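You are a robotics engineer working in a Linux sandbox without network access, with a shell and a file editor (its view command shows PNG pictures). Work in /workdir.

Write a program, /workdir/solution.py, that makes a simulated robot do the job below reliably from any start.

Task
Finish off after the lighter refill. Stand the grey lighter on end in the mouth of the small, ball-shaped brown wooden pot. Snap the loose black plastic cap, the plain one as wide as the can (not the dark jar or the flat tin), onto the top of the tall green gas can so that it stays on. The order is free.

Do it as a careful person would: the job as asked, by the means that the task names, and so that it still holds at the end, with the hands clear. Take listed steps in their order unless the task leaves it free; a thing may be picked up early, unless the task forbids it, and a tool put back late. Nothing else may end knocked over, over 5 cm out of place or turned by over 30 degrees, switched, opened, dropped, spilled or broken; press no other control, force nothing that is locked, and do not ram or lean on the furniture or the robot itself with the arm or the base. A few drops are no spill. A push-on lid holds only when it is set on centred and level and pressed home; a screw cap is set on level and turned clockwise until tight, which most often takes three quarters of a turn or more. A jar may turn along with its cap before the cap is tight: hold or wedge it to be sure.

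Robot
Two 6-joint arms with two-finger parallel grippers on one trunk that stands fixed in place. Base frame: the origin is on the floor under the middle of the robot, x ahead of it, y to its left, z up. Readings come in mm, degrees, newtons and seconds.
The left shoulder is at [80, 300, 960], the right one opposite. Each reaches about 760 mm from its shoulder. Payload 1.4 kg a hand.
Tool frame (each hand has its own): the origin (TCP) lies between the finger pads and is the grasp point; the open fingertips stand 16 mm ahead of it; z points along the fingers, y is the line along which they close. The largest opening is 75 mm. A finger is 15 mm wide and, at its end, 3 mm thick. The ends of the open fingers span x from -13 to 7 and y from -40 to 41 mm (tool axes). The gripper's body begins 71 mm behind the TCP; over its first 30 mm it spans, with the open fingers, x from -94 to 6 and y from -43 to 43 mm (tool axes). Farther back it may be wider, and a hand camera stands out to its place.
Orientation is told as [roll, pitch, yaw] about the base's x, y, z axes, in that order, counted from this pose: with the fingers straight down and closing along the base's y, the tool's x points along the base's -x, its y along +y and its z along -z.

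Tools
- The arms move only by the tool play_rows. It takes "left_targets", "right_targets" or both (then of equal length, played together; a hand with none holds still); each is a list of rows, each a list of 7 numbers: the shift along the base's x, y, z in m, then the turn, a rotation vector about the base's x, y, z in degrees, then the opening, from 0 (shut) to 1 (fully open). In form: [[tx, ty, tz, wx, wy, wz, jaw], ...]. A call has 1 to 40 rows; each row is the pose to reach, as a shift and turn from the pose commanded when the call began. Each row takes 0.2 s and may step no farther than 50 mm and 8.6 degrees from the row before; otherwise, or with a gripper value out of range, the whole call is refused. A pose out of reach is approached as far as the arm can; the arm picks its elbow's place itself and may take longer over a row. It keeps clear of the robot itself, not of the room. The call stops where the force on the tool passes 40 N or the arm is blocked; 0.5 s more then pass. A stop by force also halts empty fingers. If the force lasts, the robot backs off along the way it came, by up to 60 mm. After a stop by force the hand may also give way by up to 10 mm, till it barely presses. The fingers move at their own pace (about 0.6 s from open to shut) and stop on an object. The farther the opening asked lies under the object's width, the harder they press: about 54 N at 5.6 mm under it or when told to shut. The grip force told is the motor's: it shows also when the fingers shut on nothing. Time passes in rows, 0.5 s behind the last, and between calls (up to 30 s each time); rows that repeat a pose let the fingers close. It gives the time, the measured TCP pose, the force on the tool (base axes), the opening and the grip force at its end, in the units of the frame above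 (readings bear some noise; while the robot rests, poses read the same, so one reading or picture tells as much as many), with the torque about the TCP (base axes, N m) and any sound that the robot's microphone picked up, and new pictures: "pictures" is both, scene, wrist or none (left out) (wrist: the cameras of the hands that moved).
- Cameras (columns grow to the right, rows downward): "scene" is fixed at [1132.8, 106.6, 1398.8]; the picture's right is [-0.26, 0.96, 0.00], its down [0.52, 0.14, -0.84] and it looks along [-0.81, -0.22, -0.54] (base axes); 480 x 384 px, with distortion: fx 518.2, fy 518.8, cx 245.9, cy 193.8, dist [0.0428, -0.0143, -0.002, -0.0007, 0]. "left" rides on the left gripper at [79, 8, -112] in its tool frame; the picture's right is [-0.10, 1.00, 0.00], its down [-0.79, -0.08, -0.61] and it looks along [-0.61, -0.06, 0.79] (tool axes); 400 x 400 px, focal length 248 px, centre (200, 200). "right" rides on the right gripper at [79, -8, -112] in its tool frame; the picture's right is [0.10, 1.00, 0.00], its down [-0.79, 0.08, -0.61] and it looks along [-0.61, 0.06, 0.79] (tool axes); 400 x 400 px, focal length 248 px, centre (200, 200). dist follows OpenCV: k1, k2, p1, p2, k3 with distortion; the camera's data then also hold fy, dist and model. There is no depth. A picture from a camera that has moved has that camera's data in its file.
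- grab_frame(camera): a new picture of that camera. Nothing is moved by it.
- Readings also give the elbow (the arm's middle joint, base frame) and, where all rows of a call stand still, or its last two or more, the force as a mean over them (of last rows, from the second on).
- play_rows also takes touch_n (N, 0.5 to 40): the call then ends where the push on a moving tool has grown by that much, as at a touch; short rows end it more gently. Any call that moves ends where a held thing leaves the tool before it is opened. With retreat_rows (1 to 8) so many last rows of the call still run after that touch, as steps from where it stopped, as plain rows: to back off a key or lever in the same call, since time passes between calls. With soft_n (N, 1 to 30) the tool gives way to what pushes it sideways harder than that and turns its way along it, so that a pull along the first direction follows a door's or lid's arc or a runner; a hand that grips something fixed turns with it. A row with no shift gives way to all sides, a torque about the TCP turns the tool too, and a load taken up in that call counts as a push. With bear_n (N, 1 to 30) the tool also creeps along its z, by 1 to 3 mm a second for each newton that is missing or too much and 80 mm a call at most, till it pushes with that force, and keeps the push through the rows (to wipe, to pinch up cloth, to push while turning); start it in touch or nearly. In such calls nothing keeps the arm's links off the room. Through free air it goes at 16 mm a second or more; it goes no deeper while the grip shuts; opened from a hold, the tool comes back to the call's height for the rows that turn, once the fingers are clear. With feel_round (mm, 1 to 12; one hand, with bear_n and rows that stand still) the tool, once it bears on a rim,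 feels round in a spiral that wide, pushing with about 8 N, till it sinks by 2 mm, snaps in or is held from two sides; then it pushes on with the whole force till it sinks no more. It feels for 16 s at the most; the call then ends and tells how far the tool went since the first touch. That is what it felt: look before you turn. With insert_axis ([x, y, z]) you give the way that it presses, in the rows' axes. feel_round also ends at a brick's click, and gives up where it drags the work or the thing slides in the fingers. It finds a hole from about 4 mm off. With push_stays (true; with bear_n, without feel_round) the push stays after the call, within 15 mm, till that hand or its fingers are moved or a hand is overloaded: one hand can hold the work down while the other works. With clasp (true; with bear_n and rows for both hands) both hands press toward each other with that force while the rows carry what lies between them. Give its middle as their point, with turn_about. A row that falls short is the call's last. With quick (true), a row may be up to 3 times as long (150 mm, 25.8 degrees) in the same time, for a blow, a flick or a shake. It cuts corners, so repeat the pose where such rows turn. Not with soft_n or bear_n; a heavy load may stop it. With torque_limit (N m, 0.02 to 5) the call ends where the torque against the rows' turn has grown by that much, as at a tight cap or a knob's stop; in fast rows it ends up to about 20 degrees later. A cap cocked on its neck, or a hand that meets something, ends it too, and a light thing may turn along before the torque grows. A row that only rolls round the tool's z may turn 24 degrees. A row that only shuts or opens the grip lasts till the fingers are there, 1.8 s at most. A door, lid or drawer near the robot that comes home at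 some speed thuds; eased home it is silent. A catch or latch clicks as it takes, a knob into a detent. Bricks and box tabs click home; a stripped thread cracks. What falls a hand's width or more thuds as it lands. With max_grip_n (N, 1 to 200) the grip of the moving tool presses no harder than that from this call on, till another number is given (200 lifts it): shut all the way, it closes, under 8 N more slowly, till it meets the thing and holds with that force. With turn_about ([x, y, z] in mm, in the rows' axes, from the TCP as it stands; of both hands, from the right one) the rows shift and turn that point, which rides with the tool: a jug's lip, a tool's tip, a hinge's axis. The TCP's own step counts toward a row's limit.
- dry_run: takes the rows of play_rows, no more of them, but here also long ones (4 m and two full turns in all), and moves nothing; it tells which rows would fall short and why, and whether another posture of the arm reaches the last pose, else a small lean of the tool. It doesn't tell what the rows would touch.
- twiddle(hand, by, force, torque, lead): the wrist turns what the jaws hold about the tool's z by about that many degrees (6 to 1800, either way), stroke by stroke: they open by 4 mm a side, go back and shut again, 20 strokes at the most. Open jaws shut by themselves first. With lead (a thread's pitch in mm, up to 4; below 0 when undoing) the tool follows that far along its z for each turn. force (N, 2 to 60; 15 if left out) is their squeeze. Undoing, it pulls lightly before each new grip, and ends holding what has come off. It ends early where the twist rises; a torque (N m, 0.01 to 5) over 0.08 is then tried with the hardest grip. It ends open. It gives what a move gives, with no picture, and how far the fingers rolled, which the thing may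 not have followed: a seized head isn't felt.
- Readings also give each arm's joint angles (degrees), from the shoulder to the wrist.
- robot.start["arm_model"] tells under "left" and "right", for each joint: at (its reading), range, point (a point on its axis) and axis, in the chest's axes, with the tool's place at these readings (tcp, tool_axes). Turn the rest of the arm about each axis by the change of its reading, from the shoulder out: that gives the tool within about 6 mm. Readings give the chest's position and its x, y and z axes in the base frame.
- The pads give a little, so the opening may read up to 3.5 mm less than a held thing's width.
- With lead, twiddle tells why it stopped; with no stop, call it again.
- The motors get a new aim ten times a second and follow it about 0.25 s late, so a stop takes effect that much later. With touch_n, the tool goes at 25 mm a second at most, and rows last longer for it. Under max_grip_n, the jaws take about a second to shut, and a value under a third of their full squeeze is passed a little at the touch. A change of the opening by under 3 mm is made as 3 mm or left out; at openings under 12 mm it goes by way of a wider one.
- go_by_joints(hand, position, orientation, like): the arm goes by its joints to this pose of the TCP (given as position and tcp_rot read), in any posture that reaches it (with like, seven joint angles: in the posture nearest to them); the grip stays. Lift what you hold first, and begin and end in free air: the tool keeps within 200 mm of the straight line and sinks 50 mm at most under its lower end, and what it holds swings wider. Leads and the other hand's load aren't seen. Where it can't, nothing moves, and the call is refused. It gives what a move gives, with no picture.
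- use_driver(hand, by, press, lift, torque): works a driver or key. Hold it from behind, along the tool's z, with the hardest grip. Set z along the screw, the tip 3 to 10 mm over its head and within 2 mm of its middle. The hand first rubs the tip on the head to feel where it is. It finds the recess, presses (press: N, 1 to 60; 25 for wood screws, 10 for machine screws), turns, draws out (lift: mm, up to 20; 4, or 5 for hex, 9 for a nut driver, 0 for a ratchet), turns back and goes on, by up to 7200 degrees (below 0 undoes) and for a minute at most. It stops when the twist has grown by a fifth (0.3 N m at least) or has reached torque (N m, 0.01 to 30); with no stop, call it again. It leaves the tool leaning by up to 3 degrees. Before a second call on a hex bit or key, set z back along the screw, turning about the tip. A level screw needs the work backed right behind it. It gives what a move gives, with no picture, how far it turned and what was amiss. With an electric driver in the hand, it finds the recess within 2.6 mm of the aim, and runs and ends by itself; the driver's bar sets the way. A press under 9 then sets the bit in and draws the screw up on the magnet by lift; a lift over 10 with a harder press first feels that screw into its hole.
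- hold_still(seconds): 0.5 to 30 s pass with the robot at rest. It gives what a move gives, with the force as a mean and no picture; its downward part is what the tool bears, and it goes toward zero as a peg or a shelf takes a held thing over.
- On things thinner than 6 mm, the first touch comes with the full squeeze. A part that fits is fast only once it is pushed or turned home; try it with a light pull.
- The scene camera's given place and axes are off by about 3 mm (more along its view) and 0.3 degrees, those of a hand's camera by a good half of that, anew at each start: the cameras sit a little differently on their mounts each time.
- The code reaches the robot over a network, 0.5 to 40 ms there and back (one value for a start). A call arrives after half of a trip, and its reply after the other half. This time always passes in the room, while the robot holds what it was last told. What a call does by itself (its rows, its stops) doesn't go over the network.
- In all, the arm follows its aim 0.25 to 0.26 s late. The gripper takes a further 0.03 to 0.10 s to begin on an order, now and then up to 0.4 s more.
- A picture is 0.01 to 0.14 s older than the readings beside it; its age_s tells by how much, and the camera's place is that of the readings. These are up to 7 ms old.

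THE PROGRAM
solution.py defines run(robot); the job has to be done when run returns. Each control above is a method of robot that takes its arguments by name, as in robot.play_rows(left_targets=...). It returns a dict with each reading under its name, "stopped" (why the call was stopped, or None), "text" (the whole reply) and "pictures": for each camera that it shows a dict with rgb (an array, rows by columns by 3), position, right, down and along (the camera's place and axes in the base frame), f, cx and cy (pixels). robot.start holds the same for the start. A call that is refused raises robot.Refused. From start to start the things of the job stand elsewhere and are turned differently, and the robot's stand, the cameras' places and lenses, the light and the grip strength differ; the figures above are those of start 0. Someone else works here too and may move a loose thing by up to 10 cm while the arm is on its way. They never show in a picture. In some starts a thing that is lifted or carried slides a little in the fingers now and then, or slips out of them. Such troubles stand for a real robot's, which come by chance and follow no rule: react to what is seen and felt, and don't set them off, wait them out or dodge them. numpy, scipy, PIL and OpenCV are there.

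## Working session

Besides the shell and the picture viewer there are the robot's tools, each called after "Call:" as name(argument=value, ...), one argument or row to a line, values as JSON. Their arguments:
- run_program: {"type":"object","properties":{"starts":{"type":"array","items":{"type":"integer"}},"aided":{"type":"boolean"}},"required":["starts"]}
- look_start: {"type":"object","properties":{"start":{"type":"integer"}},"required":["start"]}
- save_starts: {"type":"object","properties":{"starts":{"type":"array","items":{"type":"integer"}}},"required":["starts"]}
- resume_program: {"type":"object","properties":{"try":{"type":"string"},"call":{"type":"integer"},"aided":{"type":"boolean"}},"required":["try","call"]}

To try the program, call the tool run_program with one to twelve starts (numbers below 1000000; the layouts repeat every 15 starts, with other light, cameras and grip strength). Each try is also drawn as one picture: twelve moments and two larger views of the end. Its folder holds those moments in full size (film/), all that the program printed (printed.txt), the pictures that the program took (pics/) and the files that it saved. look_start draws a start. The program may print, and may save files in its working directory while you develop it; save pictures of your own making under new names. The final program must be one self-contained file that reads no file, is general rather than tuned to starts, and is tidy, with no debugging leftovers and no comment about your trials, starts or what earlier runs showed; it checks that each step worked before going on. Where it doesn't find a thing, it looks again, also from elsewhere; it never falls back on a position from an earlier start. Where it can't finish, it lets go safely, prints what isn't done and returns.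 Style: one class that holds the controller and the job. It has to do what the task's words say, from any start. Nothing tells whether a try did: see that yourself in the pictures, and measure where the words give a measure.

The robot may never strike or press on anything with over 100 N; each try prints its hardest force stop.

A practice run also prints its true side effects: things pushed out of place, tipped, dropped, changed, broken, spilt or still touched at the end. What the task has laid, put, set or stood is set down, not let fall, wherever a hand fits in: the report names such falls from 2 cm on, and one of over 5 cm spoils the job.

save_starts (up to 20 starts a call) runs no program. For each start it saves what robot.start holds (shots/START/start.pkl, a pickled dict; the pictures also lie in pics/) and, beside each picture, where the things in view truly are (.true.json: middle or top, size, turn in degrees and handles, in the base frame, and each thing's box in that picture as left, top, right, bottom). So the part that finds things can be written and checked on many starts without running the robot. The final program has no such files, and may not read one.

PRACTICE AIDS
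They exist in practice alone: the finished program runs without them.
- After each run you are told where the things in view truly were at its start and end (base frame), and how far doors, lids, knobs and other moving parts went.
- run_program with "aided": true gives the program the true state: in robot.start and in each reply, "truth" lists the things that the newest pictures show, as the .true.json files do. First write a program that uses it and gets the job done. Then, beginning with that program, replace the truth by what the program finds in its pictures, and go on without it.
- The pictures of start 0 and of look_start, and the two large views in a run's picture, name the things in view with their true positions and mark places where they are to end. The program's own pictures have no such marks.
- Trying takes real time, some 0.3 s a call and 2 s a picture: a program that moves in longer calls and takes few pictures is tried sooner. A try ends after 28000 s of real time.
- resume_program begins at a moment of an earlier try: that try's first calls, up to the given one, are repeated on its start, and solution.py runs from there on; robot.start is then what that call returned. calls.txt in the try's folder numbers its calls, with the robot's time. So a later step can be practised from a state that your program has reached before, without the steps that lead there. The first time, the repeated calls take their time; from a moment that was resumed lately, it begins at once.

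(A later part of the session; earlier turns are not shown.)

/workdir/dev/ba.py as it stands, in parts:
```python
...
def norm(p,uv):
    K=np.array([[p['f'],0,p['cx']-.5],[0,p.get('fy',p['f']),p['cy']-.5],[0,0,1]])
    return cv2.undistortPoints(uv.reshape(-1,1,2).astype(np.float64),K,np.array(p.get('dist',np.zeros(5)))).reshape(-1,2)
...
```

View /workdir/v/b.png

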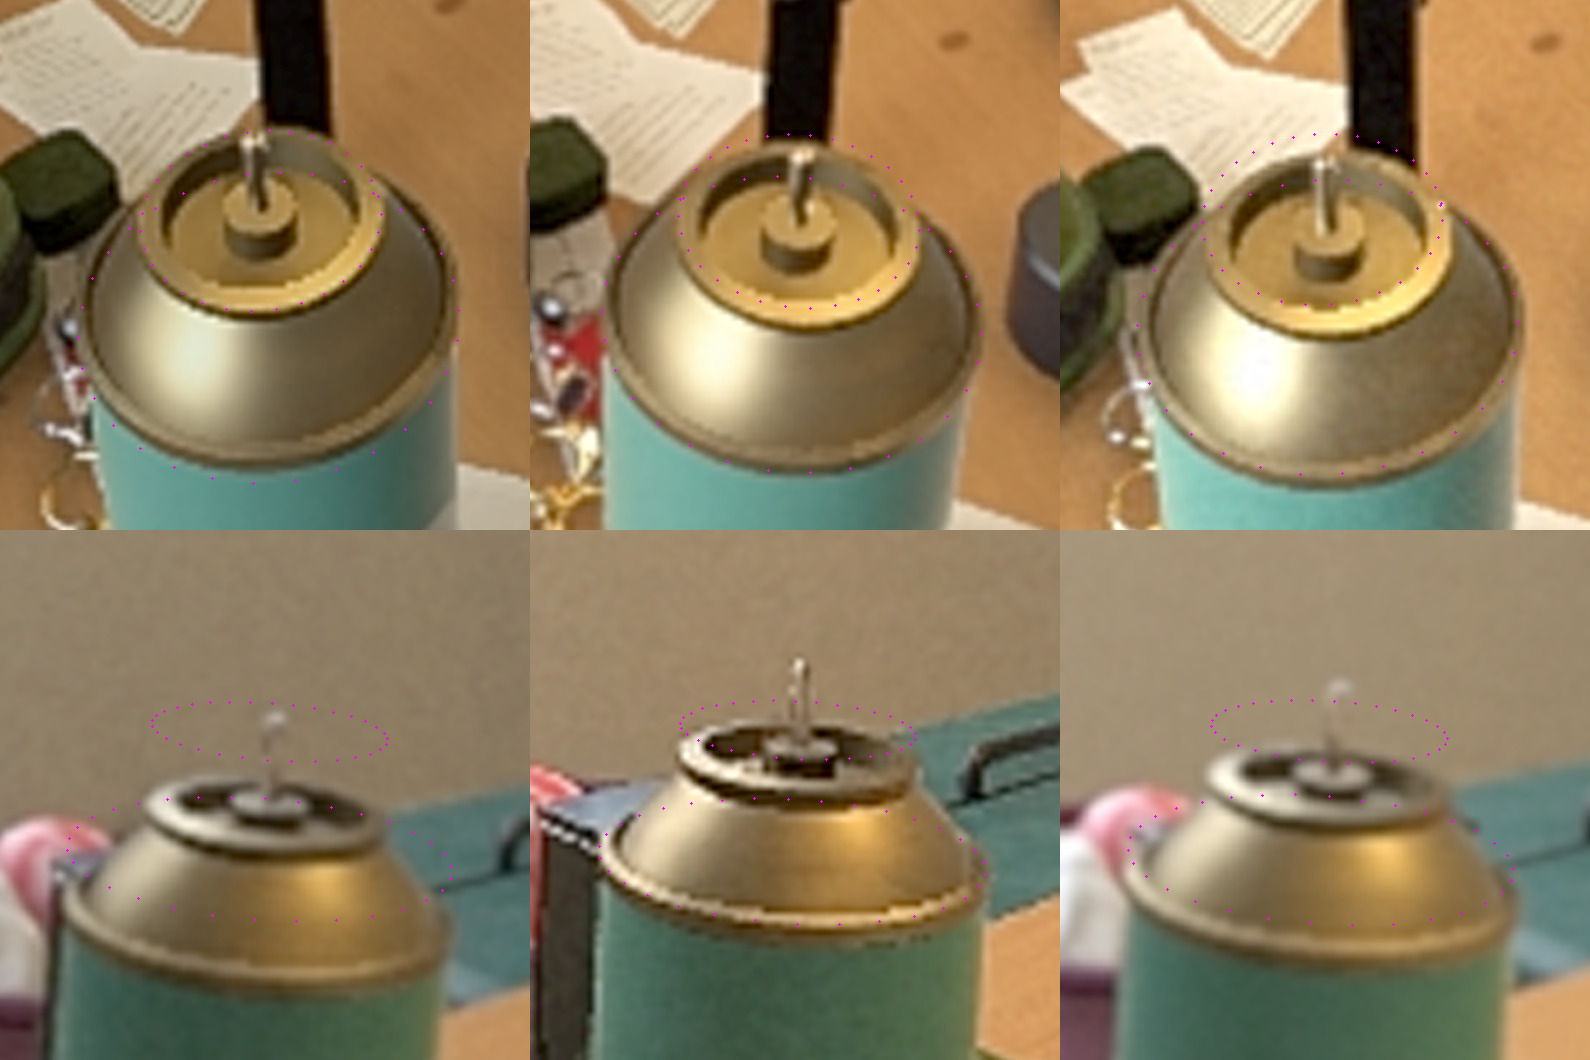

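View /workdir/v/a.png

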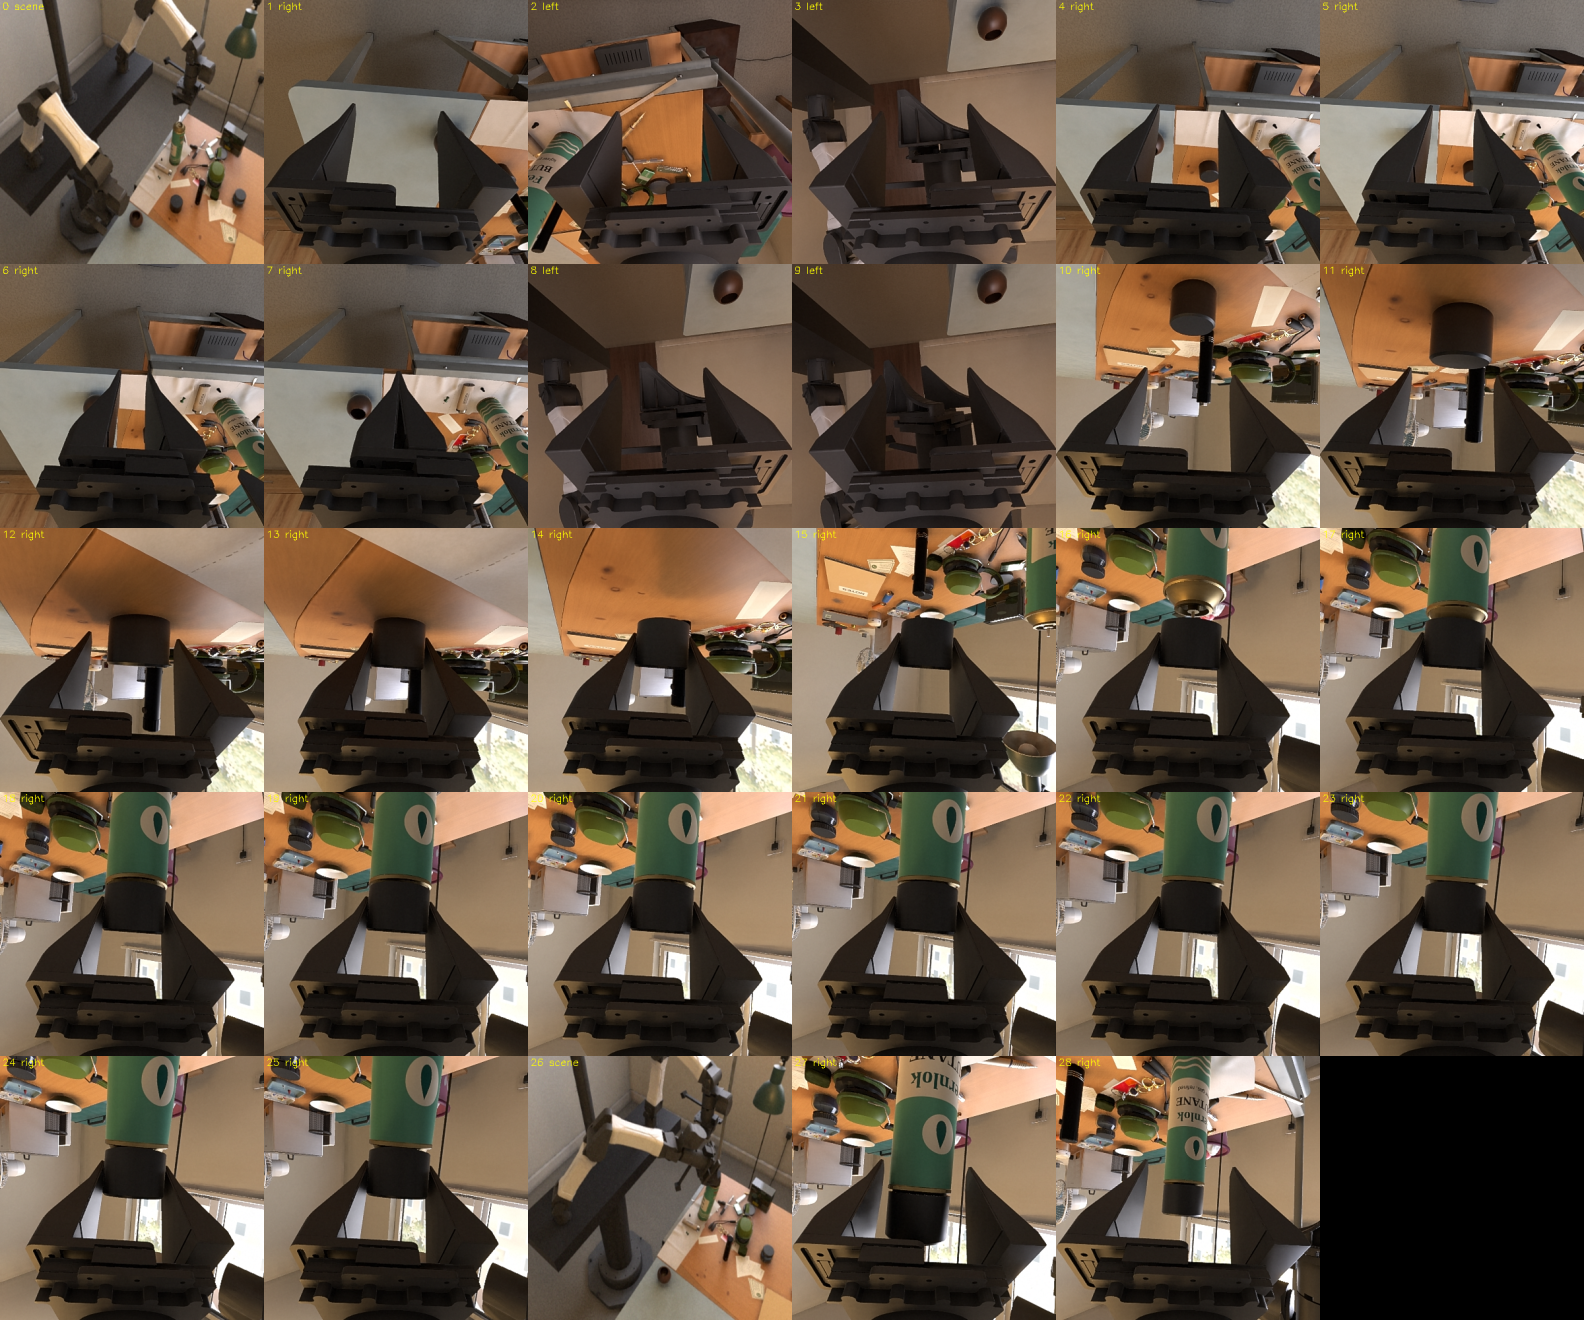

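```bash
mkdir -p /workdir/src && cd /workdir/src && cat > 1_head.py <<'E'
"""Stand the lighter in the wooden pot and snap the cap onto the gas can.

Things are found by fitting the outlines of their known shapes to the pictures. Every fit also
corrects an estimate of how far each hand truly is from its readings, so that the last look before
a grasp or a placing gives the thing's place relative to the fingers. Units: mm, degrees, newtons.
"""
from types import SimpleNamespace

import cv2
import numpy as np
from scipy.spatial.transform import Rotation

TABLE = 760.0
TABLE_AREA = np.array([[400.0, -460.0], [840.0, 300.0]])
UP = np.array([0.0, 0.0, 1.0])
DOWNWARD = np.diag([-1.0, 1.0, -1.0])
HANDS = ('left', 'right')

E
cat > 2_vision.py <<'E'

# Geometry

def turn(vector):
    return Rotation.from_rotvec(vector, degrees=True).as_matrix()


def turn_between(start, end):
    return Rotation.from_matrix(end @ start.T).as_rotvec(degrees=True)


def attitude(yaw, pitch, lean=0.0):
    """Tool axes with the fingers raised by pitch from straight down towards the heading yaw."""
    return turn([0, 0, yaw]) @ turn([lean, 0, 0]) @ turn([0, -pitch, 0]) @ DOWNWARD


def heading(vector):
    return np.degrees(np.arctan2(vector[1], vector[0]))


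def along(yaw):
    return turn([0, 0, yaw])[:, 0]


def wrap(angle):
    return (angle + 180) % 360 - 180


def compose(outer, inner):
    return outer[0] @ inner[0], outer[0] @ inner[1] + outer[1]


def invert(pose):
    return pose[0].T, -pose[0].T @ pose[1]


def nudge(pose, twist):
    return turn(twist[:3]) @ pose[0], pose[1] + twist[3:]


def twist_between(start, end):
    return np.r_[turn_between(start[0], end[0]), end[1] - start[1]]


def spread(*sigmas):
    return np.diag(np.square(sigmas, dtype=float))


# Shapes. Each has its origin in the middle of its foot and its z along its axis.

def rings(*profile, flat=1.0, boxy=2.0):
    angle = np.linspace(0, 2 * np.pi, 56, endpoint=False)
    c, s = np.cos(angle), np.sin(angle)
    k = (abs(c) ** boxy + abs(s) ** boxy) ** (-1 / boxy)
    return np.concatenate([np.c_[flat * r * k * c, r * k * s, np.full_like(c, z)] for r, z in profile])


def contour(points, contrast='any', seen='always', bleed=0.3):
    """The hull of the points is an edge; a bright side bleeds over it by some tenths of a pixel."""
    return SimpleNamespace(points=points, contrast=contrast, seen=seen, bleed=bleed)


CONTRASTS = {'any': None, 'dark inside': np.array([0.58, 0.58, 0.58]), 'green outside': np.array([-1.2, 0.9, 0.3])}
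OVAL = dict(flat=0.555, boxy=2.33)
CAN_RIM, CAN_TOP, CAP_SEAT, CAP_HEIGHT, CAP_RADIUS = 175.0, 204.0, 181.0, 36.2, 25.9
POT_FLOOR, POT_HEIGHT, POT_RADIUS = 7.0, 49.3, 27.6
LIGHTER_BODY, LIGHTER_LENGTH, LIGHTER_HALF = 69.1, 80.5, 6.9
BALL = [(np.sqrt(POT_RADIUS ** 2 - (0.94 * (z - 26.4)) ** 2), z) for z in np.linspace(0, POT_HEIGHT, 13)]
SHAPES = {
    'can': [contour(rings((26.1, 0), (26.2, 177), (16.3, 191)), bleed=0.25),
            contour(rings((26.1, CAN_RIM)), 'green outside', 'near side', 0.0)],
    'cap': [contour(rings((CAP_RADIUS, 0), (CAP_RADIUS, 34.4), (24.0, CAP_HEIGHT)), 'dark inside', bleed=0.45)],
    'pot': [contour(rings(*BALL), 'dark inside'),
            contour(rings((17.1, POT_HEIGHT)), 'dark inside', 'from above')],
    'lighter': [contour(rings((12.4, 0), (12.4, LIGHTER_BODY), **OVAL), bleed=0.1),
                contour(rings((12.4, 0), **OVAL), 'dark inside', 'from below', 0.1)],
}
TONES = {'can': 'green', 'cap': 'dark', 'pot': 'dark', 'lighter': 'grey'}
FINGERS_SHUT = np.array([[(203, 162), (185, 185), (140, 252), (130, 292), (203, 292)],
                         [(203, 162), (222, 190), (272, 265), (275, 292), (203, 292)]])
FINGERS_OPEN = np.array([[(136, 156), (110, 182), (35, 240), (0, 285), (128, 285)],
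                         [(270, 168), (290, 193), (372, 265), (385, 285), (262, 314)]])
MARGIN = 100


# Vision

def make_view(picture, hand=None, opening=0.0):
    """A picture made ready for measuring, with the pixels that the own gripper leaves free."""
    rgb = np.ascontiguousarray(picture['rgb'])
    focal = np.array([picture['f'], picture.get('fy', picture['f'])])
    centre = np.array([picture['cx'], picture['cy']]) - 0.5
    if 'dist' in picture:
        matrix = np.array([[focal[0], 0, centre[0]], [0, focal[1], centre[1]], [0, 0, 1]])
        rgb = cv2.undistort(rgb, matrix, np.array(picture['dist']))
    hidden = np.zeros(rgb.shape[:2], np.uint8)
    if hand:
        for finger in FINGERS_SHUT + (FINGERS_OPEN - FINGERS_SHUT) * opening / 75:
            cv2.fillPoly(hidden, [finger.astype(np.int32)], 1)
        hidden[275:] = 1
        hidden = cv2.dilate(hidden[:, ::1 if hand == 'right' else -1].copy(), np.ones((15, 15), np.uint8))
    free = np.pad(1.0 - hidden[3:-3, 3:-3], 3).astype(np.float32)
    soft = cv2.GaussianBlur(rgb.astype(np.float32), (0, 0), 0.8) + 4
    light = soft.mean(2) / np.percentile(soft.mean(2), 90)
    red, blue = np.log(soft[..., 0] / soft[..., 1]), np.log(soft[..., 2] / soft[..., 1])
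    tones = {'green': red < -0.05, 'dark': (light < 0.5) & (red > -0.1),
             'grey': (light > 0.2) & (abs(red - 0.15) < 0.2) & (abs(blue + 0.2) < 0.25)}
    axes = Rotation.from_matrix(np.array([picture['right'], picture['down'], picture['along']]).T).as_matrix()
    return SimpleNamespace(
        hand=hand, focal=focal, centre=centre, free=free, light=light, maps={}, rgb=rgb,
        tones={name: tone.astype(np.float32) for name, tone in tones.items()},
        image=cv2.GaussianBlur(np.sqrt(rgb.astype(np.float32) + 8), (0, 0), 0.6),
        camera=(axes, np.array(picture['position'], float)))


def project(view, points):
    """Pixels and depths of points."""
    local = (points - view.camera[1]) @ view.camera[0]
    depth = np.maximum(local[..., 2:], 10)
    return local[..., :2] / depth * view.focal + view.centre, depth


def sample(image, pixels):
    grid = pixels.astype(np.float32).reshape(len(pixels), -1, 2)
    return cv2.remap(image, grid, None, cv2.INTER_LINEAR).reshape(pixels.shape[:-1] + image.shape[2:])


def outline(view, shape, pose, most=160):
    """Points along the shape's visible edges, with their outward normals in the picture."""
    axes, origin = pose
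    eye = (view.camera[1] - origin) @ axes
    found = []
    for part in shape:
        slope = (eye[2] - part.points[0, 2]) / np.linalg.norm(eye)
        if part.seen == 'from above' and slope < 0.1 or part.seen == 'from below' and slope > -0.1:
            continue
        pixels, depth = project(view, part.points @ axes.T + origin)
        hull = cv2.convexHull(pixels.astype(np.float32), returnPoints=False)[:, 0]
        after = np.roll(hull, -1)
        side = pixels[after] - pixels[hull]
        length = np.hypot(*side.T) + 1e-9
        ends = np.cumsum(length)
        marks = np.arange(0, ends[-1], max(2.5, ends[-1] / most))
        i = np.searchsorted(ends, marks)
        share = ((ends[i] - marks) / length[i])[:, None]
        first, second = share / depth[hull[i]], (1 - share) / depth[after[i]]
        points = (part.points[hull[i]] * first + part.points[after[i]] * second) / (first + second)
        normals = side[i, ::-1] * [1, -1] / length[i, None]
        keep = (points[:, :2] * (eye - points)[:, :2]).sum(1) > 0 if part.seen == 'near side' else slice(None)
        if len(points[keep]):
            found.append((part, points[keep] @ axes.T + origin, normals[keep]))
    return found


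def find_edges(view, part, pixels, normals, reach):
    """Offset to the likeliest edge along each normal, and how clear that edge is."""
    steps = np.arange(-reach - 1, reach + 1.01, 0.5)
    across = np.array([-1, 0, 1])[:, None, None] * (normals[:, ::-1] * [1, -1])
    profile = sample(view.image, pixels[:, None] + steps[:, None] * normals[:, None] + across[:, :, None]).mean(0)
    change, steps = profile[:, 2:] - profile[:, :-2], steps[2:-2]
    contrast = CONTRASTS[part.contrast]
    strength = np.linalg.norm(change, axis=2) if contrast is None else np.maximum(change @ contrast, 0)
    before, here, behind = strength[:, :-2], strength[:, 1:-1], strength[:, 2:]
    merit = (here > before) * (here >= behind) * here / (here + 1) * np.exp(-0.5 * (steps / reach) ** 2)
    rows, best = np.arange(len(merit)), merit.argmax(1)
    a, b, c = before[rows, best], here[rows, best], behind[rows, best]
    offset = steps[best] + 0.25 * np.clip((a - c) / np.minimum(a - 2 * b + c, -1e-6), -1, 1)
    return offset + part.bleed, b * b / (b * b + 0.25 ** 2) * (merit.max(1) > 0)


def fit_outline(view, shape, pose, prior, covariance):
    """Pull the shape from the pose onto the picture's edges, held by a Gaussian prior on its twist."""
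    stiffness = np.linalg.inv(covariance)
    for reach in (5, 4, 3, 2.5, 2, 1.5, 1.5):
        slopes, offsets, clarity, free = [], [], [], []
        for part, points, normals in outline(view, shape, pose):
            pixels, depth = project(view, points)
            lateral = normals * view.focal / depth
            inward = -(normals * (pixels - view.centre)).sum(1) / depth[:, 0]
            push = np.c_[lateral, inward] @ view.camera[0].T
            slopes.append(np.c_[np.radians(np.cross(points - pose[1], push)), push])
            offset, clear = find_edges(view, part, pixels, normals, reach)
            free.append(sample(view.free, pixels) > 0.99)
            offsets.append(offset)
            clarity.append(clear * free[-1])
        slopes, offsets, clarity, free = map(np.concatenate, (slopes, offsets, clarity, free))
        pull, step = stiffness @ twist_between(pose, prior), np.zeros(6)
        for _ in range(4):
            weight = clarity / (1 + (2.5 * (offsets - slopes @ step) / reach) ** 2) ** 2
            information = slopes.T @ (slopes * weight[:, None]) + stiffness
            step = np.linalg.solve(information, slopes.T @ (weight * offsets) + pull)
        pose = nudge(pose, step)
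    twist = twist_between(prior, pose)
    match = (clarity * (abs(offsets - slopes @ step) < 0.9)).sum() / max(free.sum(), 30)
    return SimpleNamespace(pose=pose, twist=twist, covariance=np.linalg.inv(information), match=match,
                           shown=free.mean(), surprise=np.sqrt(twist @ stiffness @ twist))


def response_maps(view, kind):
    """Padded maps of a tone, or of how well each pixel suits an edge in each of 16 directions."""
    if kind not in view.maps:
        if kind in view.tones:
            maps = view.tones[kind][None]
        else:
            smooth = cv2.GaussianBlur(view.image, (0, 0), 1.0)
            slope = np.stack([cv2.Sobel(smooth, cv2.CV_32F, *order) / 8 for order in ((1, 0), (0, 1))], 2)
            if CONTRASTS[kind] is None:
                strongest = np.square(slope).sum(2, keepdims=True).argmax(3)[..., None]
                slope = np.take_along_axis(slope, strongest, 3)[..., 0] * 1.7
            else:
                slope = slope @ CONTRASTS[kind]
            slope = slope / np.sqrt(np.square(slope).sum(2, keepdims=True) + 0.2 ** 2)
            angle = np.arange(16) * np.pi / 8
            maps = np.tensordot(np.c_[np.cos(angle), np.sin(angle)], slope, (1, 2)).astype(np.float32)
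            maps = abs(maps) if CONTRASTS[kind] is None else np.maximum(maps, 0)
            maps = np.square(np.square(maps))
        maps = maps * view.free + 0.3 * (1 - view.free)
        view.maps[kind] = np.pad(maps, ((0, 0), (MARGIN,) * 2, (MARGIN,) * 2), constant_values=0.3)
    return view.maps[kind]


def slide(view, name, pose, window):
    """The best score of the shape slid about the picture by up to window pixels, and its pose there."""
    parts = outline(view, SHAPES[name], pose, most=36)
    steps = np.arange(-window, window + 1, 2)
    width = view.free.shape[1] + 2 * MARGIN
    shifts = (steps[:, None] * width + steps).ravel()

    def total(kind, layers, pixels):
        maps = response_maps(view, kind)
        column, row = np.clip(pixels.round() + MARGIN, window, np.array(maps.shape[:0:-1]) - window - 1).astype(int).T
        return maps.ravel()[((layers * maps.shape[1] + row) * width + column)[:, None] + shifts].sum(0)

    score = count = 0
    for part, points, normals in parts:
        pixels = project(view, points)[0]
        weight = np.hypot(*np.diff(pixels, axis=0).T).sum() / len(pixels) + 1e-6
        layers = np.round(np.arctan2(normals[:, 1], normals[:, 0]) * 8 / np.pi).astype(int) % 16
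        score, count = score + weight * total(part.contrast, layers, pixels), count + weight * len(pixels)
    border = parts[0][1][::2]
    inside = project(view, 0.55 * border + 0.45 * border.mean(0))[0]
    score = score / count * (0.4 + 0.6 * total(TONES[name], 0, inside) / len(inside))
    row, column = divmod(score.argmax(), len(steps))
    depth = project(view, border.mean(0))[1]
    shift = view.camera[0][:, :2] @ (np.array([steps[column], steps[row]]) / view.focal * depth)
    return score.max(), (pose[0], pose[1] + shift)


def shade(view, image, pose, points):
    """Values of an image at those points of a thing that are in sight."""
    pixels = project(view, points @ pose[0].T + pose[1])[0]
    return sample(image, pixels)[sample(view.free, pixels) > 0.99]


def looks_right(view, name, pose):
    """From 0 to 1, how well the inside of a fitted outline suits the thing."""
    border = (outline(view, SHAPES[name], pose)[0][1] - pose[1]) @ pose[0]
    inside = np.concatenate([border.mean(0) + k * (border - border.mean(0)) for k in (0.25, 0.5, 0.75)])
    tone = shade(view, view.tones[TONES[name]], pose, inside)
    if len(tone) < 10:
        return 0.0
    merit = min(tone.mean() / (0.2 if name == 'can' else 0.8), 1)
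    eye = (view.camera[1] - pose[1]) @ pose[0]
    if name == 'pot' and eye[2] - POT_HEIGHT > 0.3 * np.linalg.norm(eye):
        mouth = shade(view, view.light, pose, rings((9, POT_HEIGHT)))
        merit *= np.interp(np.median(mouth), (0.12, 0.2), (1, 0)) if len(mouth) else 1
    if name == 'lighter' and abs(eye[0]) > 0.4 * np.linalg.norm(eye):
        face = np.array([[5 * np.sign(eye[0]), y, z] for y in np.linspace(-9, 9, 9) for z in (-3, -1, 1, 3)])
        head, foot = (shade(view, view.light, pose, face + z * UP) for z in (74, 7))
        if min(len(head), len(foot)) > 20:
            busy = np.log(head).std() / (np.log(foot).std() + 0.03)
            merit *= np.interp(busy, (0.7, 1.6), (0.5, 1))
    return merit


def locate(view, name, prior, covariance, guesses, window):
    """The best fit of a thing that starts from the most promising of the guessed poses, or None."""
    ranked = []
    for pose in guesses:
        pixels, depth = project(view, SHAPES[name][0].points[::14] @ pose[0].T + pose[1])
        beyond = np.maximum(-pixels, pixels - view.free.shape[::-1]).max(1)
        if depth.min() > 25 and beyond.min() < 0:
            pixel_window = int(np.clip(window * view.focal[0] / depth.mean(), 4, MARGIN // 2))
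            ranked.append(slide(view, name, pose, pixel_window // 2 * 2))
    ranked.sort(key=lambda entry: -entry[0])
    fits, tried = [], []
    for _, pose in ranked:
        if sum(np.linalg.norm(pose[1] - place) < 25 for place in tried) < 4:
            tried.append(pose[1])
            fit = fit_outline(view, SHAPES[name], pose, prior(pose), covariance)
            fit.merit = fit.match * looks_right(view, name, fit.pose) * np.interp(fit.shown, (0.2, 0.5), (0, 1))
            fit.merit *= np.interp(fit.surprise, (3, 6), (1, 0.5))
            fits.append(fit)
            if len(fits) == 12:
                break
    return max(fits, key=lambda fit: fit.merit, default=None)
E
cd ../dev && cat > t2.py <<'E'
import sys,pickle,glob,json,time
exec(open('../src/1_head.py').read()+open('../src/2_vision.py').read())
np.set_printoptions(precision=1,suppress=True,linewidth=200)
NAMES={'can':'butane can','cap':'can cap','pot':'small wooden pot','lighter':'pocket lighter'}
def rest(name,x,y,yaw=0):
    if name=='lighter': return turn([0,0,yaw])@turn([0,90,0]),np.array([x,y,TABLE+7.4])-40*along(yaw)
    return np.eye(3),np.array([x,y,TABLE+.4])
if __name__=='__main__':
  for s in map(int,sys.argv[1:]):
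    st=pickle.load(open(f'../shots/{s}/start.pkl','rb')); v=make_view(st['pictures']['scene'])
    t=json.load(open(glob.glob(f'../shots/{s}/pics/*scene.true.json')[0])); t=t['things'] if isinstance(t,dict) else t
    T={x['name']:np.array(x['centre'][:2]) for x in t}; T.setdefault('can cap',T['butane can']+[101,-163])
    print(s,end=' ')
    for k in NAMES:
        t0=time.time()
        G=[rest(k,x,y,a) for x in np.arange(425,840,60) for y in np.arange(-430,300,60) for a in (np.arange(0,360,10) if k=='lighter' else [0])]
        F=locate(v,k,lambda p:(p[0],np.r_[p[1][:2],TABLE+(7.4 if k=='lighter' else .4)]),spread(.5,.5,10,50,50,3),G,36)
        c=F.pose[1]+(40*F.pose[0][:,2] if k=='lighter' else 0)
        print(f'| {k} {c[:2]-T[NAMES[k]]} m{F.match:.2f} {F.merit:.2f} s{F.surprise:.1f} {time.time()-t0:.1f}s',round(heading(F.pose[0][:,2])) if k=='lighter' else '',end='')
    print()
E
python t2.py 0 1 2 3 4 5 6 7 > /tmp/o1 & python t2.py 8 9 10 11 12 13 14 >/tmp/o2; wait; cat /tmp/o1 /tmp/o2
```

```text
0 | can [ 4.5 -2.5] m0.80 0.80 s1.2 0.5s | cap [ 3.8 -1.6] m0.97 0.97 s0.4 0.4s | pot [ 3.  -1.4] m0.82 0.82 s0.7 0.3s | lighter [ 94.6 -10.6] m0.65 0.65 s0.6 2.4s -135
1 | can [6.8 0.3] m0.93 0.93 s0.8 0.4s | cap [ 8.9 -0.7] m0.99 0.99 s0.2 0.2s | pot [ 7.8 -0.9] m0.83 0.83 s0.3 0.2s | lighter [ 8.1 72.6] m0.68 0.68 s0.8 2.4s -52
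2 | can [-6.7 -0.1] m0.74 0.74 s0.8 0.4s | cap [-4.8 -0.3] m0.98 0.98 s0.6 0.3s | pot [-6.  -0.5] m0.93 0.93 s0.5 0.3s | lighter [5.2 1.2] m0.62 0.62 s0.4 2.4s 6
3 | can [ 4.3 -0.2] m0.76 0.76 s0.3 0.5s | cap [4.5 0.8] m0.98 0.98 s0.2 0.4s | pot [2.2 0.9] m0.74 0.74 s0.6 0.3s | lighter [7.2 0.6] m0.90 0.90 s0.4 2.0s 6
4 | can [-5.8  1.6] m0.89 0.89 s0.5 0.5s | cap [-5.1 -0.2] m0.99 0.99 s0.2 0.2s | pot [-5.8  1.7] m0.76 0.76 s0.3 0.2s | lighter [-5.2 -0.1] m0.84 0.84 s0.5 1.8s 4
5 | can [-1.  1.] m0.87 0.87 s0.8 0.5s | cap [0.7 0.8] m0.99 0.99 s0.2 0.3s | pot [-0.   3.8] m0.76 0.76 s0.3 0.4s | lighter [ 1.4 -0.3] m0.82 0.82 s0.5 2.4s 5
6 | can [ 0.3 -2.9] m0.84 0.84 s0.3 0.5s | cap [-0.3 -3.6] m0.99 0.99 s0.1 0.4s | pot [ 0.2 -2.8] m0.82 0.82 s0.1 0.4s | lighter [-65.6 -87.2] m0.60 0.60 s0.1 3.6s -91
7 | can [-3.9  3.1] m0.94 0.94 s0.5 0.3s | cap [-2.4  2.3] m0.99 0.99 s0.3 0.3s | pot [-2.4  3. ] m0.97 0.97 s0.4 0.3s | lighter [-2.9  2.1] m0.81 0.81 s0.4 2.1s 4
8 | can [-0.9  1.1] m0.94 0.94 s0.4 0.6s | cap [-0.9  0.5] m0.99 0.99 s0.2 0.2s | pot [-1.3  3.1] m0.71 0.71 s0.3 0.2s | lighter [ -59.6 -326.7] m0.65 0.65 s0.2 1.6s 1
9 | can [-6.5  5.7] m0.86 0.86 s0.7 0.4s | cap [-4.5  2.8] m0.99 0.99 s0.3 0.2s | pot [-5.8  4.1] m0.69 0.69 s0.3 0.2s | lighter [164.5  77.1] m0.78 0.78 s0.4 1.8s -68
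10 | can [-0.8  2.3] m0.90 0.90 s0.6 0.3s | cap [0.8 2.5] m0.98 0.98 s0.4 0.2s | pot [-0.   1.7] m0.83 0.83 s0.4 0.2s | lighter [104.9   4.5] m0.54 0.54 s0.4 1.6s 43
11 | can [1.7 6.3] m0.94 0.94 s0.3 0.4s | cap [2.8 5. ] m0.99 0.99 s0.4 0.3s | pot [2.3 5.9] m0.86 0.86 s0.3 0.2s | lighter [ 86.6 -11.5] m0.77 0.76 s0.5 2.2s -134
12 | can [-5.4  5.3] m0.88 0.88 s0.7 0.4s | cap [-6.1  3.4] m0.99 0.99 s0.3 0.2s | pot [-5.9  4.8] m0.70 0.70 s0.4 0.2s | lighter [-53.1 143.9] m0.71 0.71 s0.3 2.0s -109
13 | can [-5.6  3.3] m0.71 0.71 s1.0 0.5s | cap [-6.1  5.5] m0.97 0.97 s0.3 0.3s | pot [-4.7  5.2] m0.95 0.95 s0.3 0.2s | lighter [-15.7   1.1] m0.76 0.76 s0.4 2.7s -176
14 | can [7.9 0.8] m0.81 0.81 s0.7 0.4s | cap [9.6 0.4] m0.98 0.98 s0.3 0.4s | pot [11.4 -1.3] m0.99 0.99 s0.2 0.4s | lighter [ 8.8 -2.6] m0.88 0.88 s0.3 3.2s 3
```

```bash
cd /workdir/dev && cat > t3.py <<'E'
from t2 import *
ims=[]
for s in range(15):
    st=pickle.load(open(f'../shots/{s}/start.pkl','rb'))
    for h in ('right',):
        v=make_view(st['pictures'][h],h,75); R=Rotation.from_euler('xyz',st[h+'_tcp_rot'],degrees=True).as_matrix()@DOWNWARD; p=np.array(st[h+'_position'])
        cam=compose(invert((R,p)),v.camera); print(s,cam[1],turn_between(np.array([[.1,1,0],[-.79,.08,-.61],[-.61,.06,.79]]).T,cam[0]),v.focal,v.centre,st[h+'_grip_width'])
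        for sg in (-1,1):
            X=np.array([[6,sg*37.5,16],[-4,sg*37.5,16],[6,sg*40.5,16]])@R.T+p; u=project(v,X)[0]; k=1/8; o=u[0]-[10,8]
            im=(255*(cv2.warpAffine(v.rgb,np.array([[k,0,o[0]],[0,k,o[1]]]),(160,240),flags=cv2.INTER_CUBIC|cv2.WARP_INVERSE_MAP)[:,:,::-1]/255.)**.6).astype(np.uint8).copy()
            for a,b in (u-o)/k: cv2.circle(im,(int(a),int(b)),2,(255,0,255),-1)
            ims.append(im)
top=np.vstack([np.hstack(ims[i:i+10]) for i in (0,10,20)])
ims=[]
for s,d,a in ((0,(94.6,-10.6),-135),(1,(8,72.6),-52),(6,(-65,-87),-91),(8,(-59,-326),1),(9,(164,77),-68),(10,(105,4),43),(12,(-53,144),-109),(13,(-15,1),-176)):
    st=pickle.load(open(f'../shots/{s}/start.pkl','rb')); v=make_view(st['pictures']['scene'])
    t=json.load(open(glob.glob(f'../shots/{s}/pics/*scene.true.json')[0])); t=t['things'] if isinstance(t,dict) else t
    c=[np.array(x['centre'][:2]) for x in t if x['name']=='pocket lighter'][0]+d; P=rest('lighter',*c,a)
    u=project(v,outline(v,SHAPES['lighter'],P)[0][1])[0]; o=u.mean(0)-33; k=1/3
    im=cv2.warpAffine(v.rgb,np.array([[k,0,o[0]],[0,k,o[1]]]),(200,200),flags=cv2.INTER_CUBIC|cv2.WARP_INVERSE_MAP)[:,:,::-1].copy()
    for a,b in (u-o)/k: cv2.circle(im,(int(a),int(b)),1,(255,0,255),-1)
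    ims.append(im)
cv2.imwrite('../v/a.png',np.vstack([top,np.hstack(ims)]))
E
python t3.py
```

```text
0 [  79.7   -7.3 -111.4] [-0.1 -0.1  0.1] [248.5 248.5] [199.5 199.5] 74.9
1 [  79.4   -8.6 -111.3] [-0.  -0.   0.2] [248.5 248.5] [199.5 199.5] 75.0
2 [  79.2   -7.  -111.4] [-0.1 -0.   0.2] [248.5 248.5] [199.5 199.5] 75.1
3 [  79.2   -6.9 -111.5] [ 0.1 -0.1  0.1] [248.5 248.5] [199.5 199.5] 74.9
4 [  78.7   -6.9 -111.4] [-0.  -0.1  0. ] [248.5 248.5] [199.5 199.5] 75.1
5 [  79.5   -7.1 -111. ] [-0.1 -0.   0.1] [248.5 248.5] [199.5 199.5] 75.1
6 [  79.5   -6.9 -111.5] [-0.  -0.1  0.1] [248.5 248.5] [199.5 199.5] 75.0
7 [  77.9   -7.8 -111.1] [-0.1 -0.1  0.1] [248.5 248.5] [199.5 199.5] 75.0
8 [  79.7   -8.5 -111.5] [0.  0.  0.1] [248.5 248.5] [199.5 199.5] 75.0
9 [  78.8   -6.7 -111.2] [-0.  -0.1  0.2] [248.5 248.5] [199.5 199.5] 75.1
10 [  79.    -8.7 -111.1] [-0.2 -0.   0.1] [248.5 248.5] [199.5 199.5] 74.9
11 [  78.2   -8.6 -111.5] [-0.2  0.   0.1] [248.5 248.5] [199.5 199.5] 75.0
12 [  79.1   -8.7 -111.6] [ 0.  -0.   0.1] [248.5 248.5] [199.5 199.5] 75.0
13 [  79.3   -6.6 -111.3] [-0.1 -0.   0.1] [248.5 248.5] [199.5 199.5] 75.1
14 [  79.    -8.6 -111.1] [-0.1  0.   0.1] [248.5 248.5] [199.5 199.5] 75.0
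```

View /workdir/v/a.png

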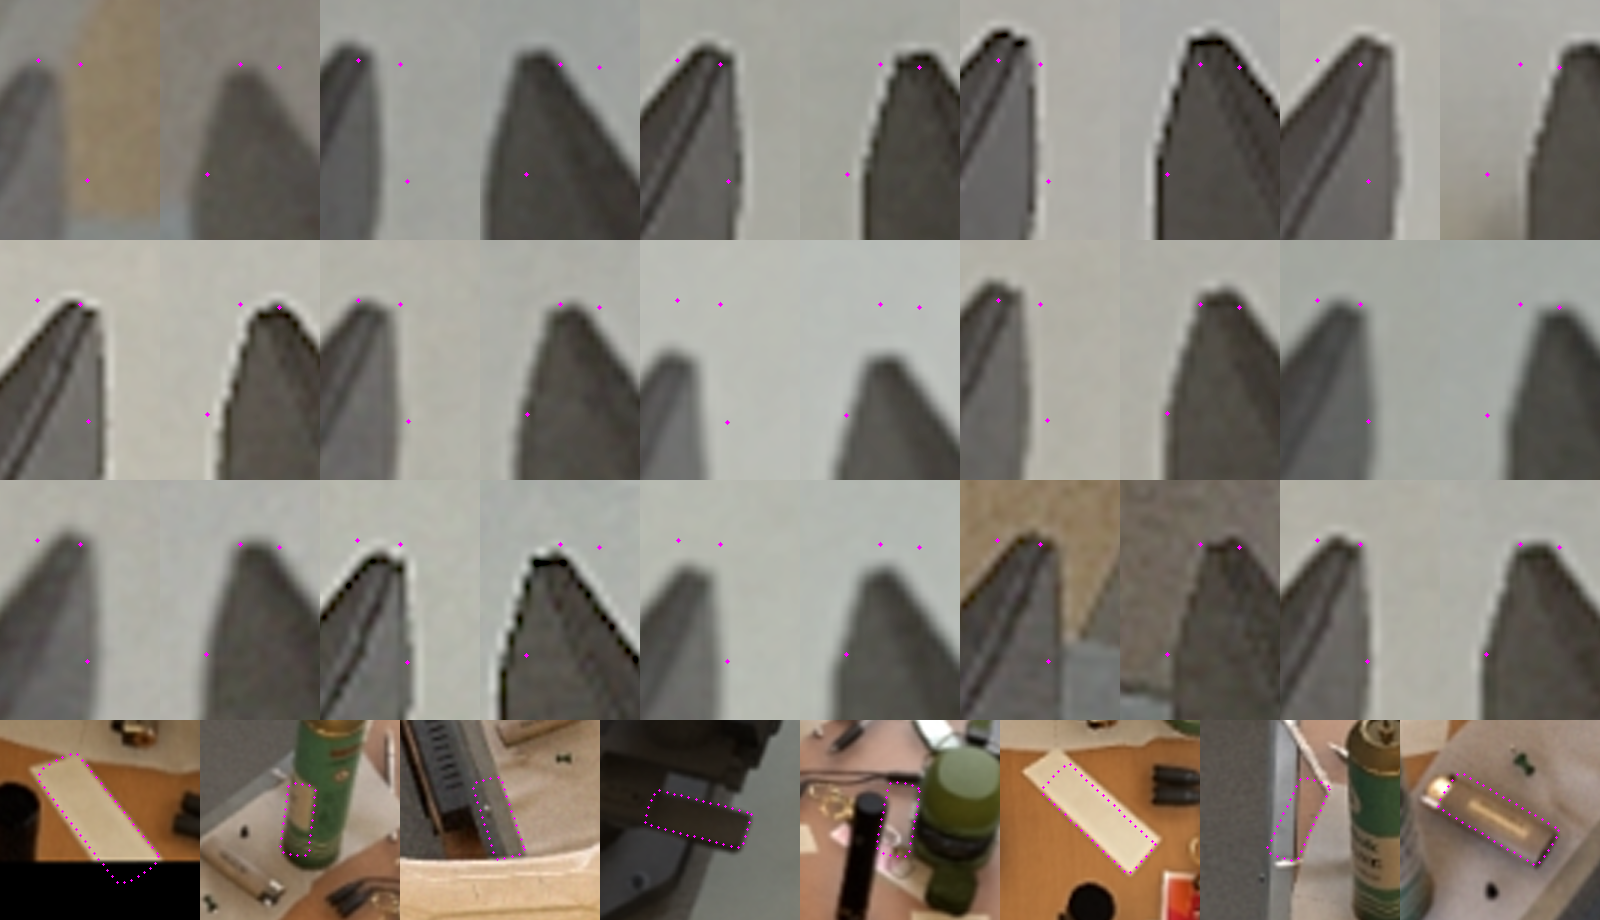

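```bash
cd /workdir/dev && python - <<'E'
s=open('../src/2_vision.py').read()
s=s.replace("""        keep = (points[:, :2] * (eye - points)[:, :2]).sum(1) > 0 if part.seen == 'near side' else slice(None)
""","""        keep = (points[:, :2] * (eye - points)[:, :2]).sum(1) > 0 if part.seen == 'near side' else slice(None)
""")
open('../src/2_vision.py','w').write(s)
E
cat > t4.py <<'E'
from t2 import *
from scipy.optimize import minimize,least_squares
V=[]
def add(o,h):
    v=make_view(o['pictures'][h]); R=Rotation.from_euler('xyz',o[h+'_tcp_rot'],degrees=True).as_matrix()@DOWNWARD; p=np.array(o[h+'_position'])
    v.camera=compose(invert((R,p)),v.camera); v.free[215:]=0; v.w=o[h+'_grip_width']; v.h=h; v.pose=(np.eye(3),np.zeros(3)); V.append(v)
for s in range(15):
    st=pickle.load(open(f'../shots/{s}/start.pkl','rb'))
    for h in HANDS: add(st,h)
def shape(a,w):
    return [contour(np.array([(a[0],a[1],16),(a[0],a[2],16),(-4,a[3],16),(6,a[4],-30),(-44,a[5],-27)])*[1,sg,1]+[0,sg*w/2,0],'dark inside') for sg in (-1,1)]
a=np.array([6,0,2.2,0,18,0.]); I=(np.eye(3),np.zeros(3)); S=spread(.15,.15,.15,1.8,1.8,1.8)
for it in range(7):
    data=[]
    for v in V:
        best=None
        for d in ([v.pose[1]] if it>2 else [np.array([x*.79,y,x*.61]) for x in (-2,0,2) for y in (-2,0,2)]):
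            F=fit_outline(v,shape(a,v.w),(np.eye(3),d),I,S)
            if best is None or F.match>best.match: best=F
        v.F=best; v.pose=best.pose
        for j,(part,X,n) in enumerate(outline(v,shape(a,v.w),v.pose)):
            u=project(v,X)[0]; off,c=find_edges(v,part,u,n,3); k=(sample(v.free,u)>.99)&(c>.5)
            data.append((v,j,(u+n*off[:,None])[k]))
    mean=np.mean([v.pose[1] for v in V],0)
    def res(a):
        r=[]
        for v,j,u in data:
            P=project(v,shape(a,v.w)[j].points@v.pose[0].T+v.pose[1]-mean)[0]; H=cv2.convexHull(P.astype(np.float32),returnPoints=False)[:,0]; P=P[H]
            d=np.roll(P,-1,0)-P; n=d[:,::-1]*[1,-1]/np.hypot(*d.T)[:,None]
            r.append(((u[:,None]-P)*n).sum(2).max(1))
        return np.concatenate(r)
    a=least_squares(res,a,loss='soft_l1',f_scale=.4,diff_step=1e-3).x
    print(np.round(a,2).tolist(),mean,np.round(np.percentile([v.F.match for v in V],[0,20,50]),2).tolist())
print(np.array([np.r_[v.pose[1],v.F.match*10,v.F.surprise] for v in V]).reshape(15,-1)); print(np.sqrt(np.diag(V[0].F.covariance)))
E
python t4.py
```

```text
[5.52, 0.15, 1.05, -0.19, 15.28, -0.21] [-2.   0.  -0.7] [0.36, 0.56, 0.65]
[6.07, 0.05, 1.33, -0.21, 14.18, -0.2] [-0.4 -0.  -0.1] [0.43, 0.56, 0.69]
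[5.92, 0.12, 1.69, -0.18, 13.89, -0.19] [-0.   0.  -0.2] [0.48, 0.59, 0.7]
[5.94, 0.1, 1.72, -0.17, 13.83, -0.2] [-0.  0. -0.] [0.52, 0.6, 0.7]
[5.94, 0.1, 1.72, -0.17, 13.82, -0.19] [-0.   0.  -0.1] [0.54, 0.61, 0.7]
[5.95, 0.11, 1.72, -0.18, 13.81, -0.18] [-0.   0.  -0.1] [0.54, 0.61, 0.7]
[5.95, 0.11, 1.71, -0.18, 13.81, -0.17] [-0.   0.  -0.1] [0.54, 0.61, 0.71]
[[ 2.1 -0.2 -0.5  6.3  1.2  0.  -1.3 -0.8  7.1  0.9]
 [-1.8 -0.4 -1.2  6.2  1.3 -0.7 -2.5  2.9  7.4  2.2]
 [ 3.6  1.2 -1.2  5.4  2.2  0.9  1.   0.8  7.3  0.9]
 [ 1.3  0.7 -1.5  6.2  1.2  1.6 -0.9  1.7  7.1  1.4]
 [ 2.2  2.4  1.   5.5  1.9  2.5  2.6 -0.   6.8  2. ]
 [ 2.  -1.4  0.1  6.6  1.4 -0.6  1.2  1.2  7.5  1. ]
 [ 0.2 -0.3 -0.3  6.6  0.3 -0.3 -0.6  0.5  7.2  0.5]
 [-2.1  3.4 -0.9  5.7  2.3 -2.4 -1.  -3.1  7.6  2.3]
 [-1.3 -2.9 -3.5  5.7  2.6  2.  -0.8 -1.1  7.3  1.3]
 [-0.2  1.8 -0.3  5.7  1.   0.9  0.9 -1.6  7.3  1.1]
 [ 0.2  0.3 -2.2  7.3  1.2 -0.7  0.4  1.8  7.2  1.1]
 [-1.7 -1.2  0.2  6.2  1.2 -3.1 -0.5  4.   7.3  2.8]
 [-0.9 -0.4 -0.4  6.9  0.6 -2.2 -0.6  0.2  7.5  1.3]
 [-0.1 -0.  -1.2  7.1  0.8 -0.4  0.9  1.9  7.2  1.2]
 [-0.9 -0.3  0.4  5.5  0.6 -0.5  0.   1.4  7.2  0.8]]
[0.1 0.1 0.1 0.2 0.1 0.4]
```

```bash
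cd /workdir/dev && cat >> t4.py <<'E'
import matplotlib; matplotlib.use('Agg'); import matplotlib.pyplot as plt
f,ax=plt.subplots(2,2,figsize=(14,9))
for v,j,u in data:
    ref=[w for w in V if w.h==v.h][0]
    X=shape(a,v.w)[j].points; d=project(ref,shape(a,75)[j].points[:1])[0]-project(v,X[:1]@v.pose[0].T+v.pose[1])[0]
    A=ax[HANDS.index(v.h),j]; A.plot(*(u+d).T,'b.',ms=1)
    if v is ref:
        P=project(ref,shape(a,75)[j].points)[0]; A.plot(*P[[0,1,3,4,2,0]].T,'r-',lw=.6); A.set_ylim(216,150); A.set_aspect(1); A.set_xlim(P[0,0]-55,P[0,0]+55)
plt.tight_layout(); plt.savefig('../v/a.png',dpi=100)
E
python t4.py >/dev/null
```

```text
Traceback (most recent call last):
  File "/workdir/dev/t4.py", line 35, in <module>
    import matplotlib; matplotlib.use('Agg'); import matplotlib.pyplot as plt
    ^^^^^^^^^^^^^^^^^
ModuleNotFoundError: No module named 'matplotlib'
```

View /workdir/v/a.png

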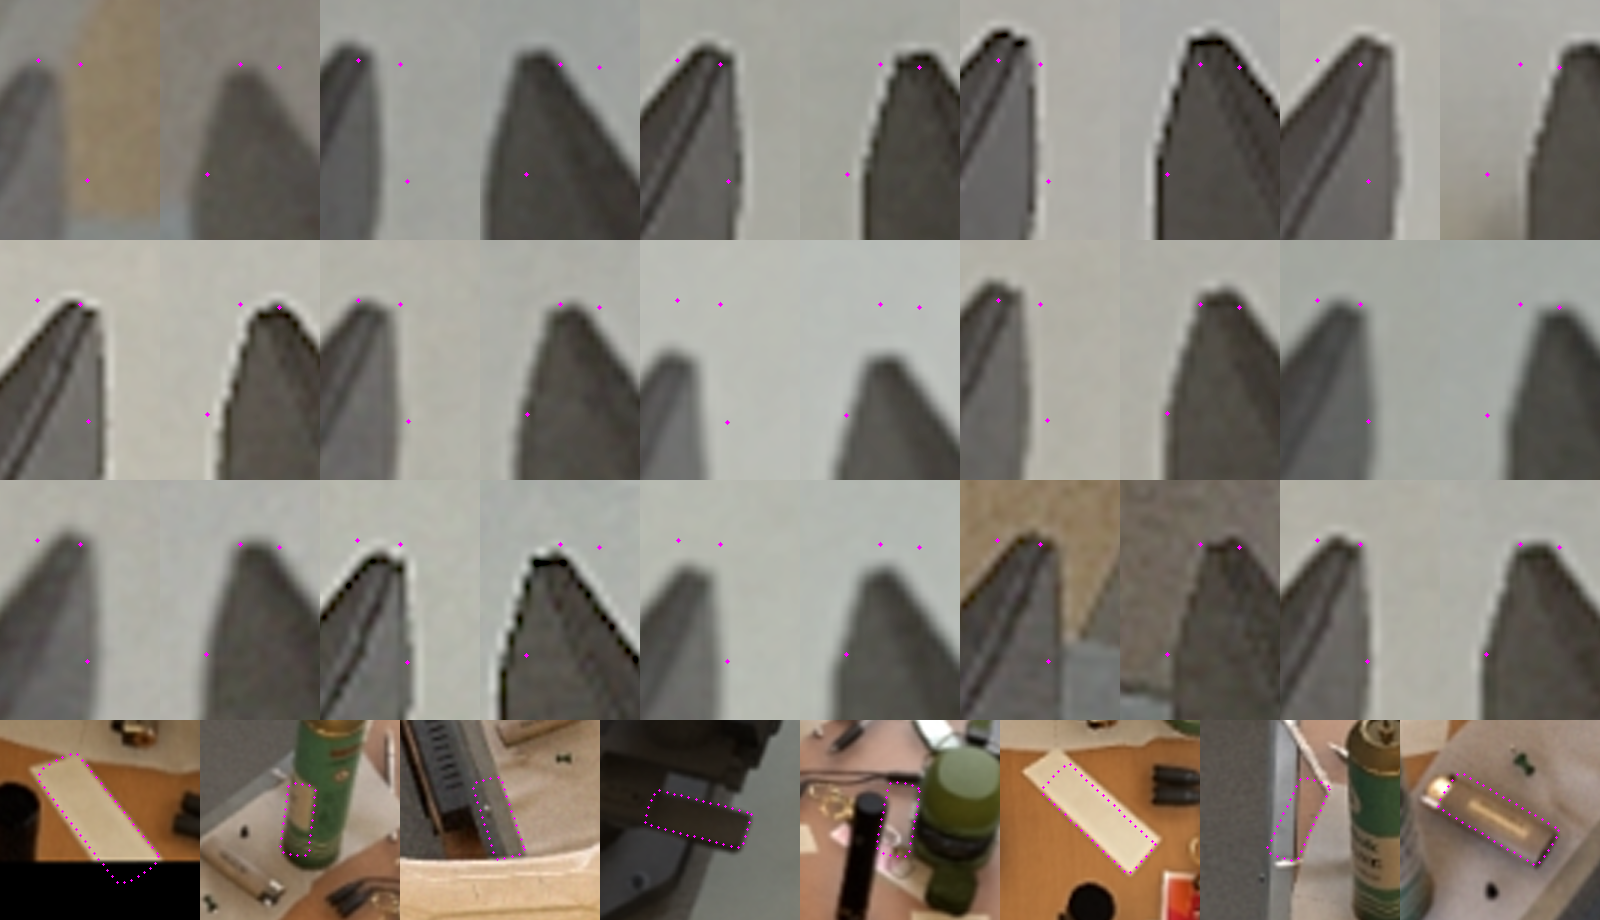

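```bash
cd /workdir/dev && sed -i '/^import matplotlib/,$d' t4.py && cat >> t4.py <<'E'
ims={}
for v,j,u in data:
    ref=[w for w in V if w.h==v.h][0]; P=project(ref,shape(a,75)[j].points)[0]
    X=shape(a,v.w)[j].points; d=P[:1]-project(v,X[:1]@v.pose[0].T+v.pose[1])[0]
    im=ims.setdefault((v.h,j),np.full((330,500,3),255,np.uint8)); o=P[0]-[50,4]
    for x,y in (u+d-o)*5: cv2.circle(im,(int(x),int(y)),1,(255,0,0),-1)
    cv2.polylines(im,[((P[[0,1,3,4,2]]-o)*5).astype(np.int32)],True,(0,0,255))
cv2.imwrite('../v/a.png',np.vstack([np.hstack([ims[h,j] for j in (0,1)]) for h in HANDS]))
E
python t4.py >/dev/null
```

```text
(no output)
```

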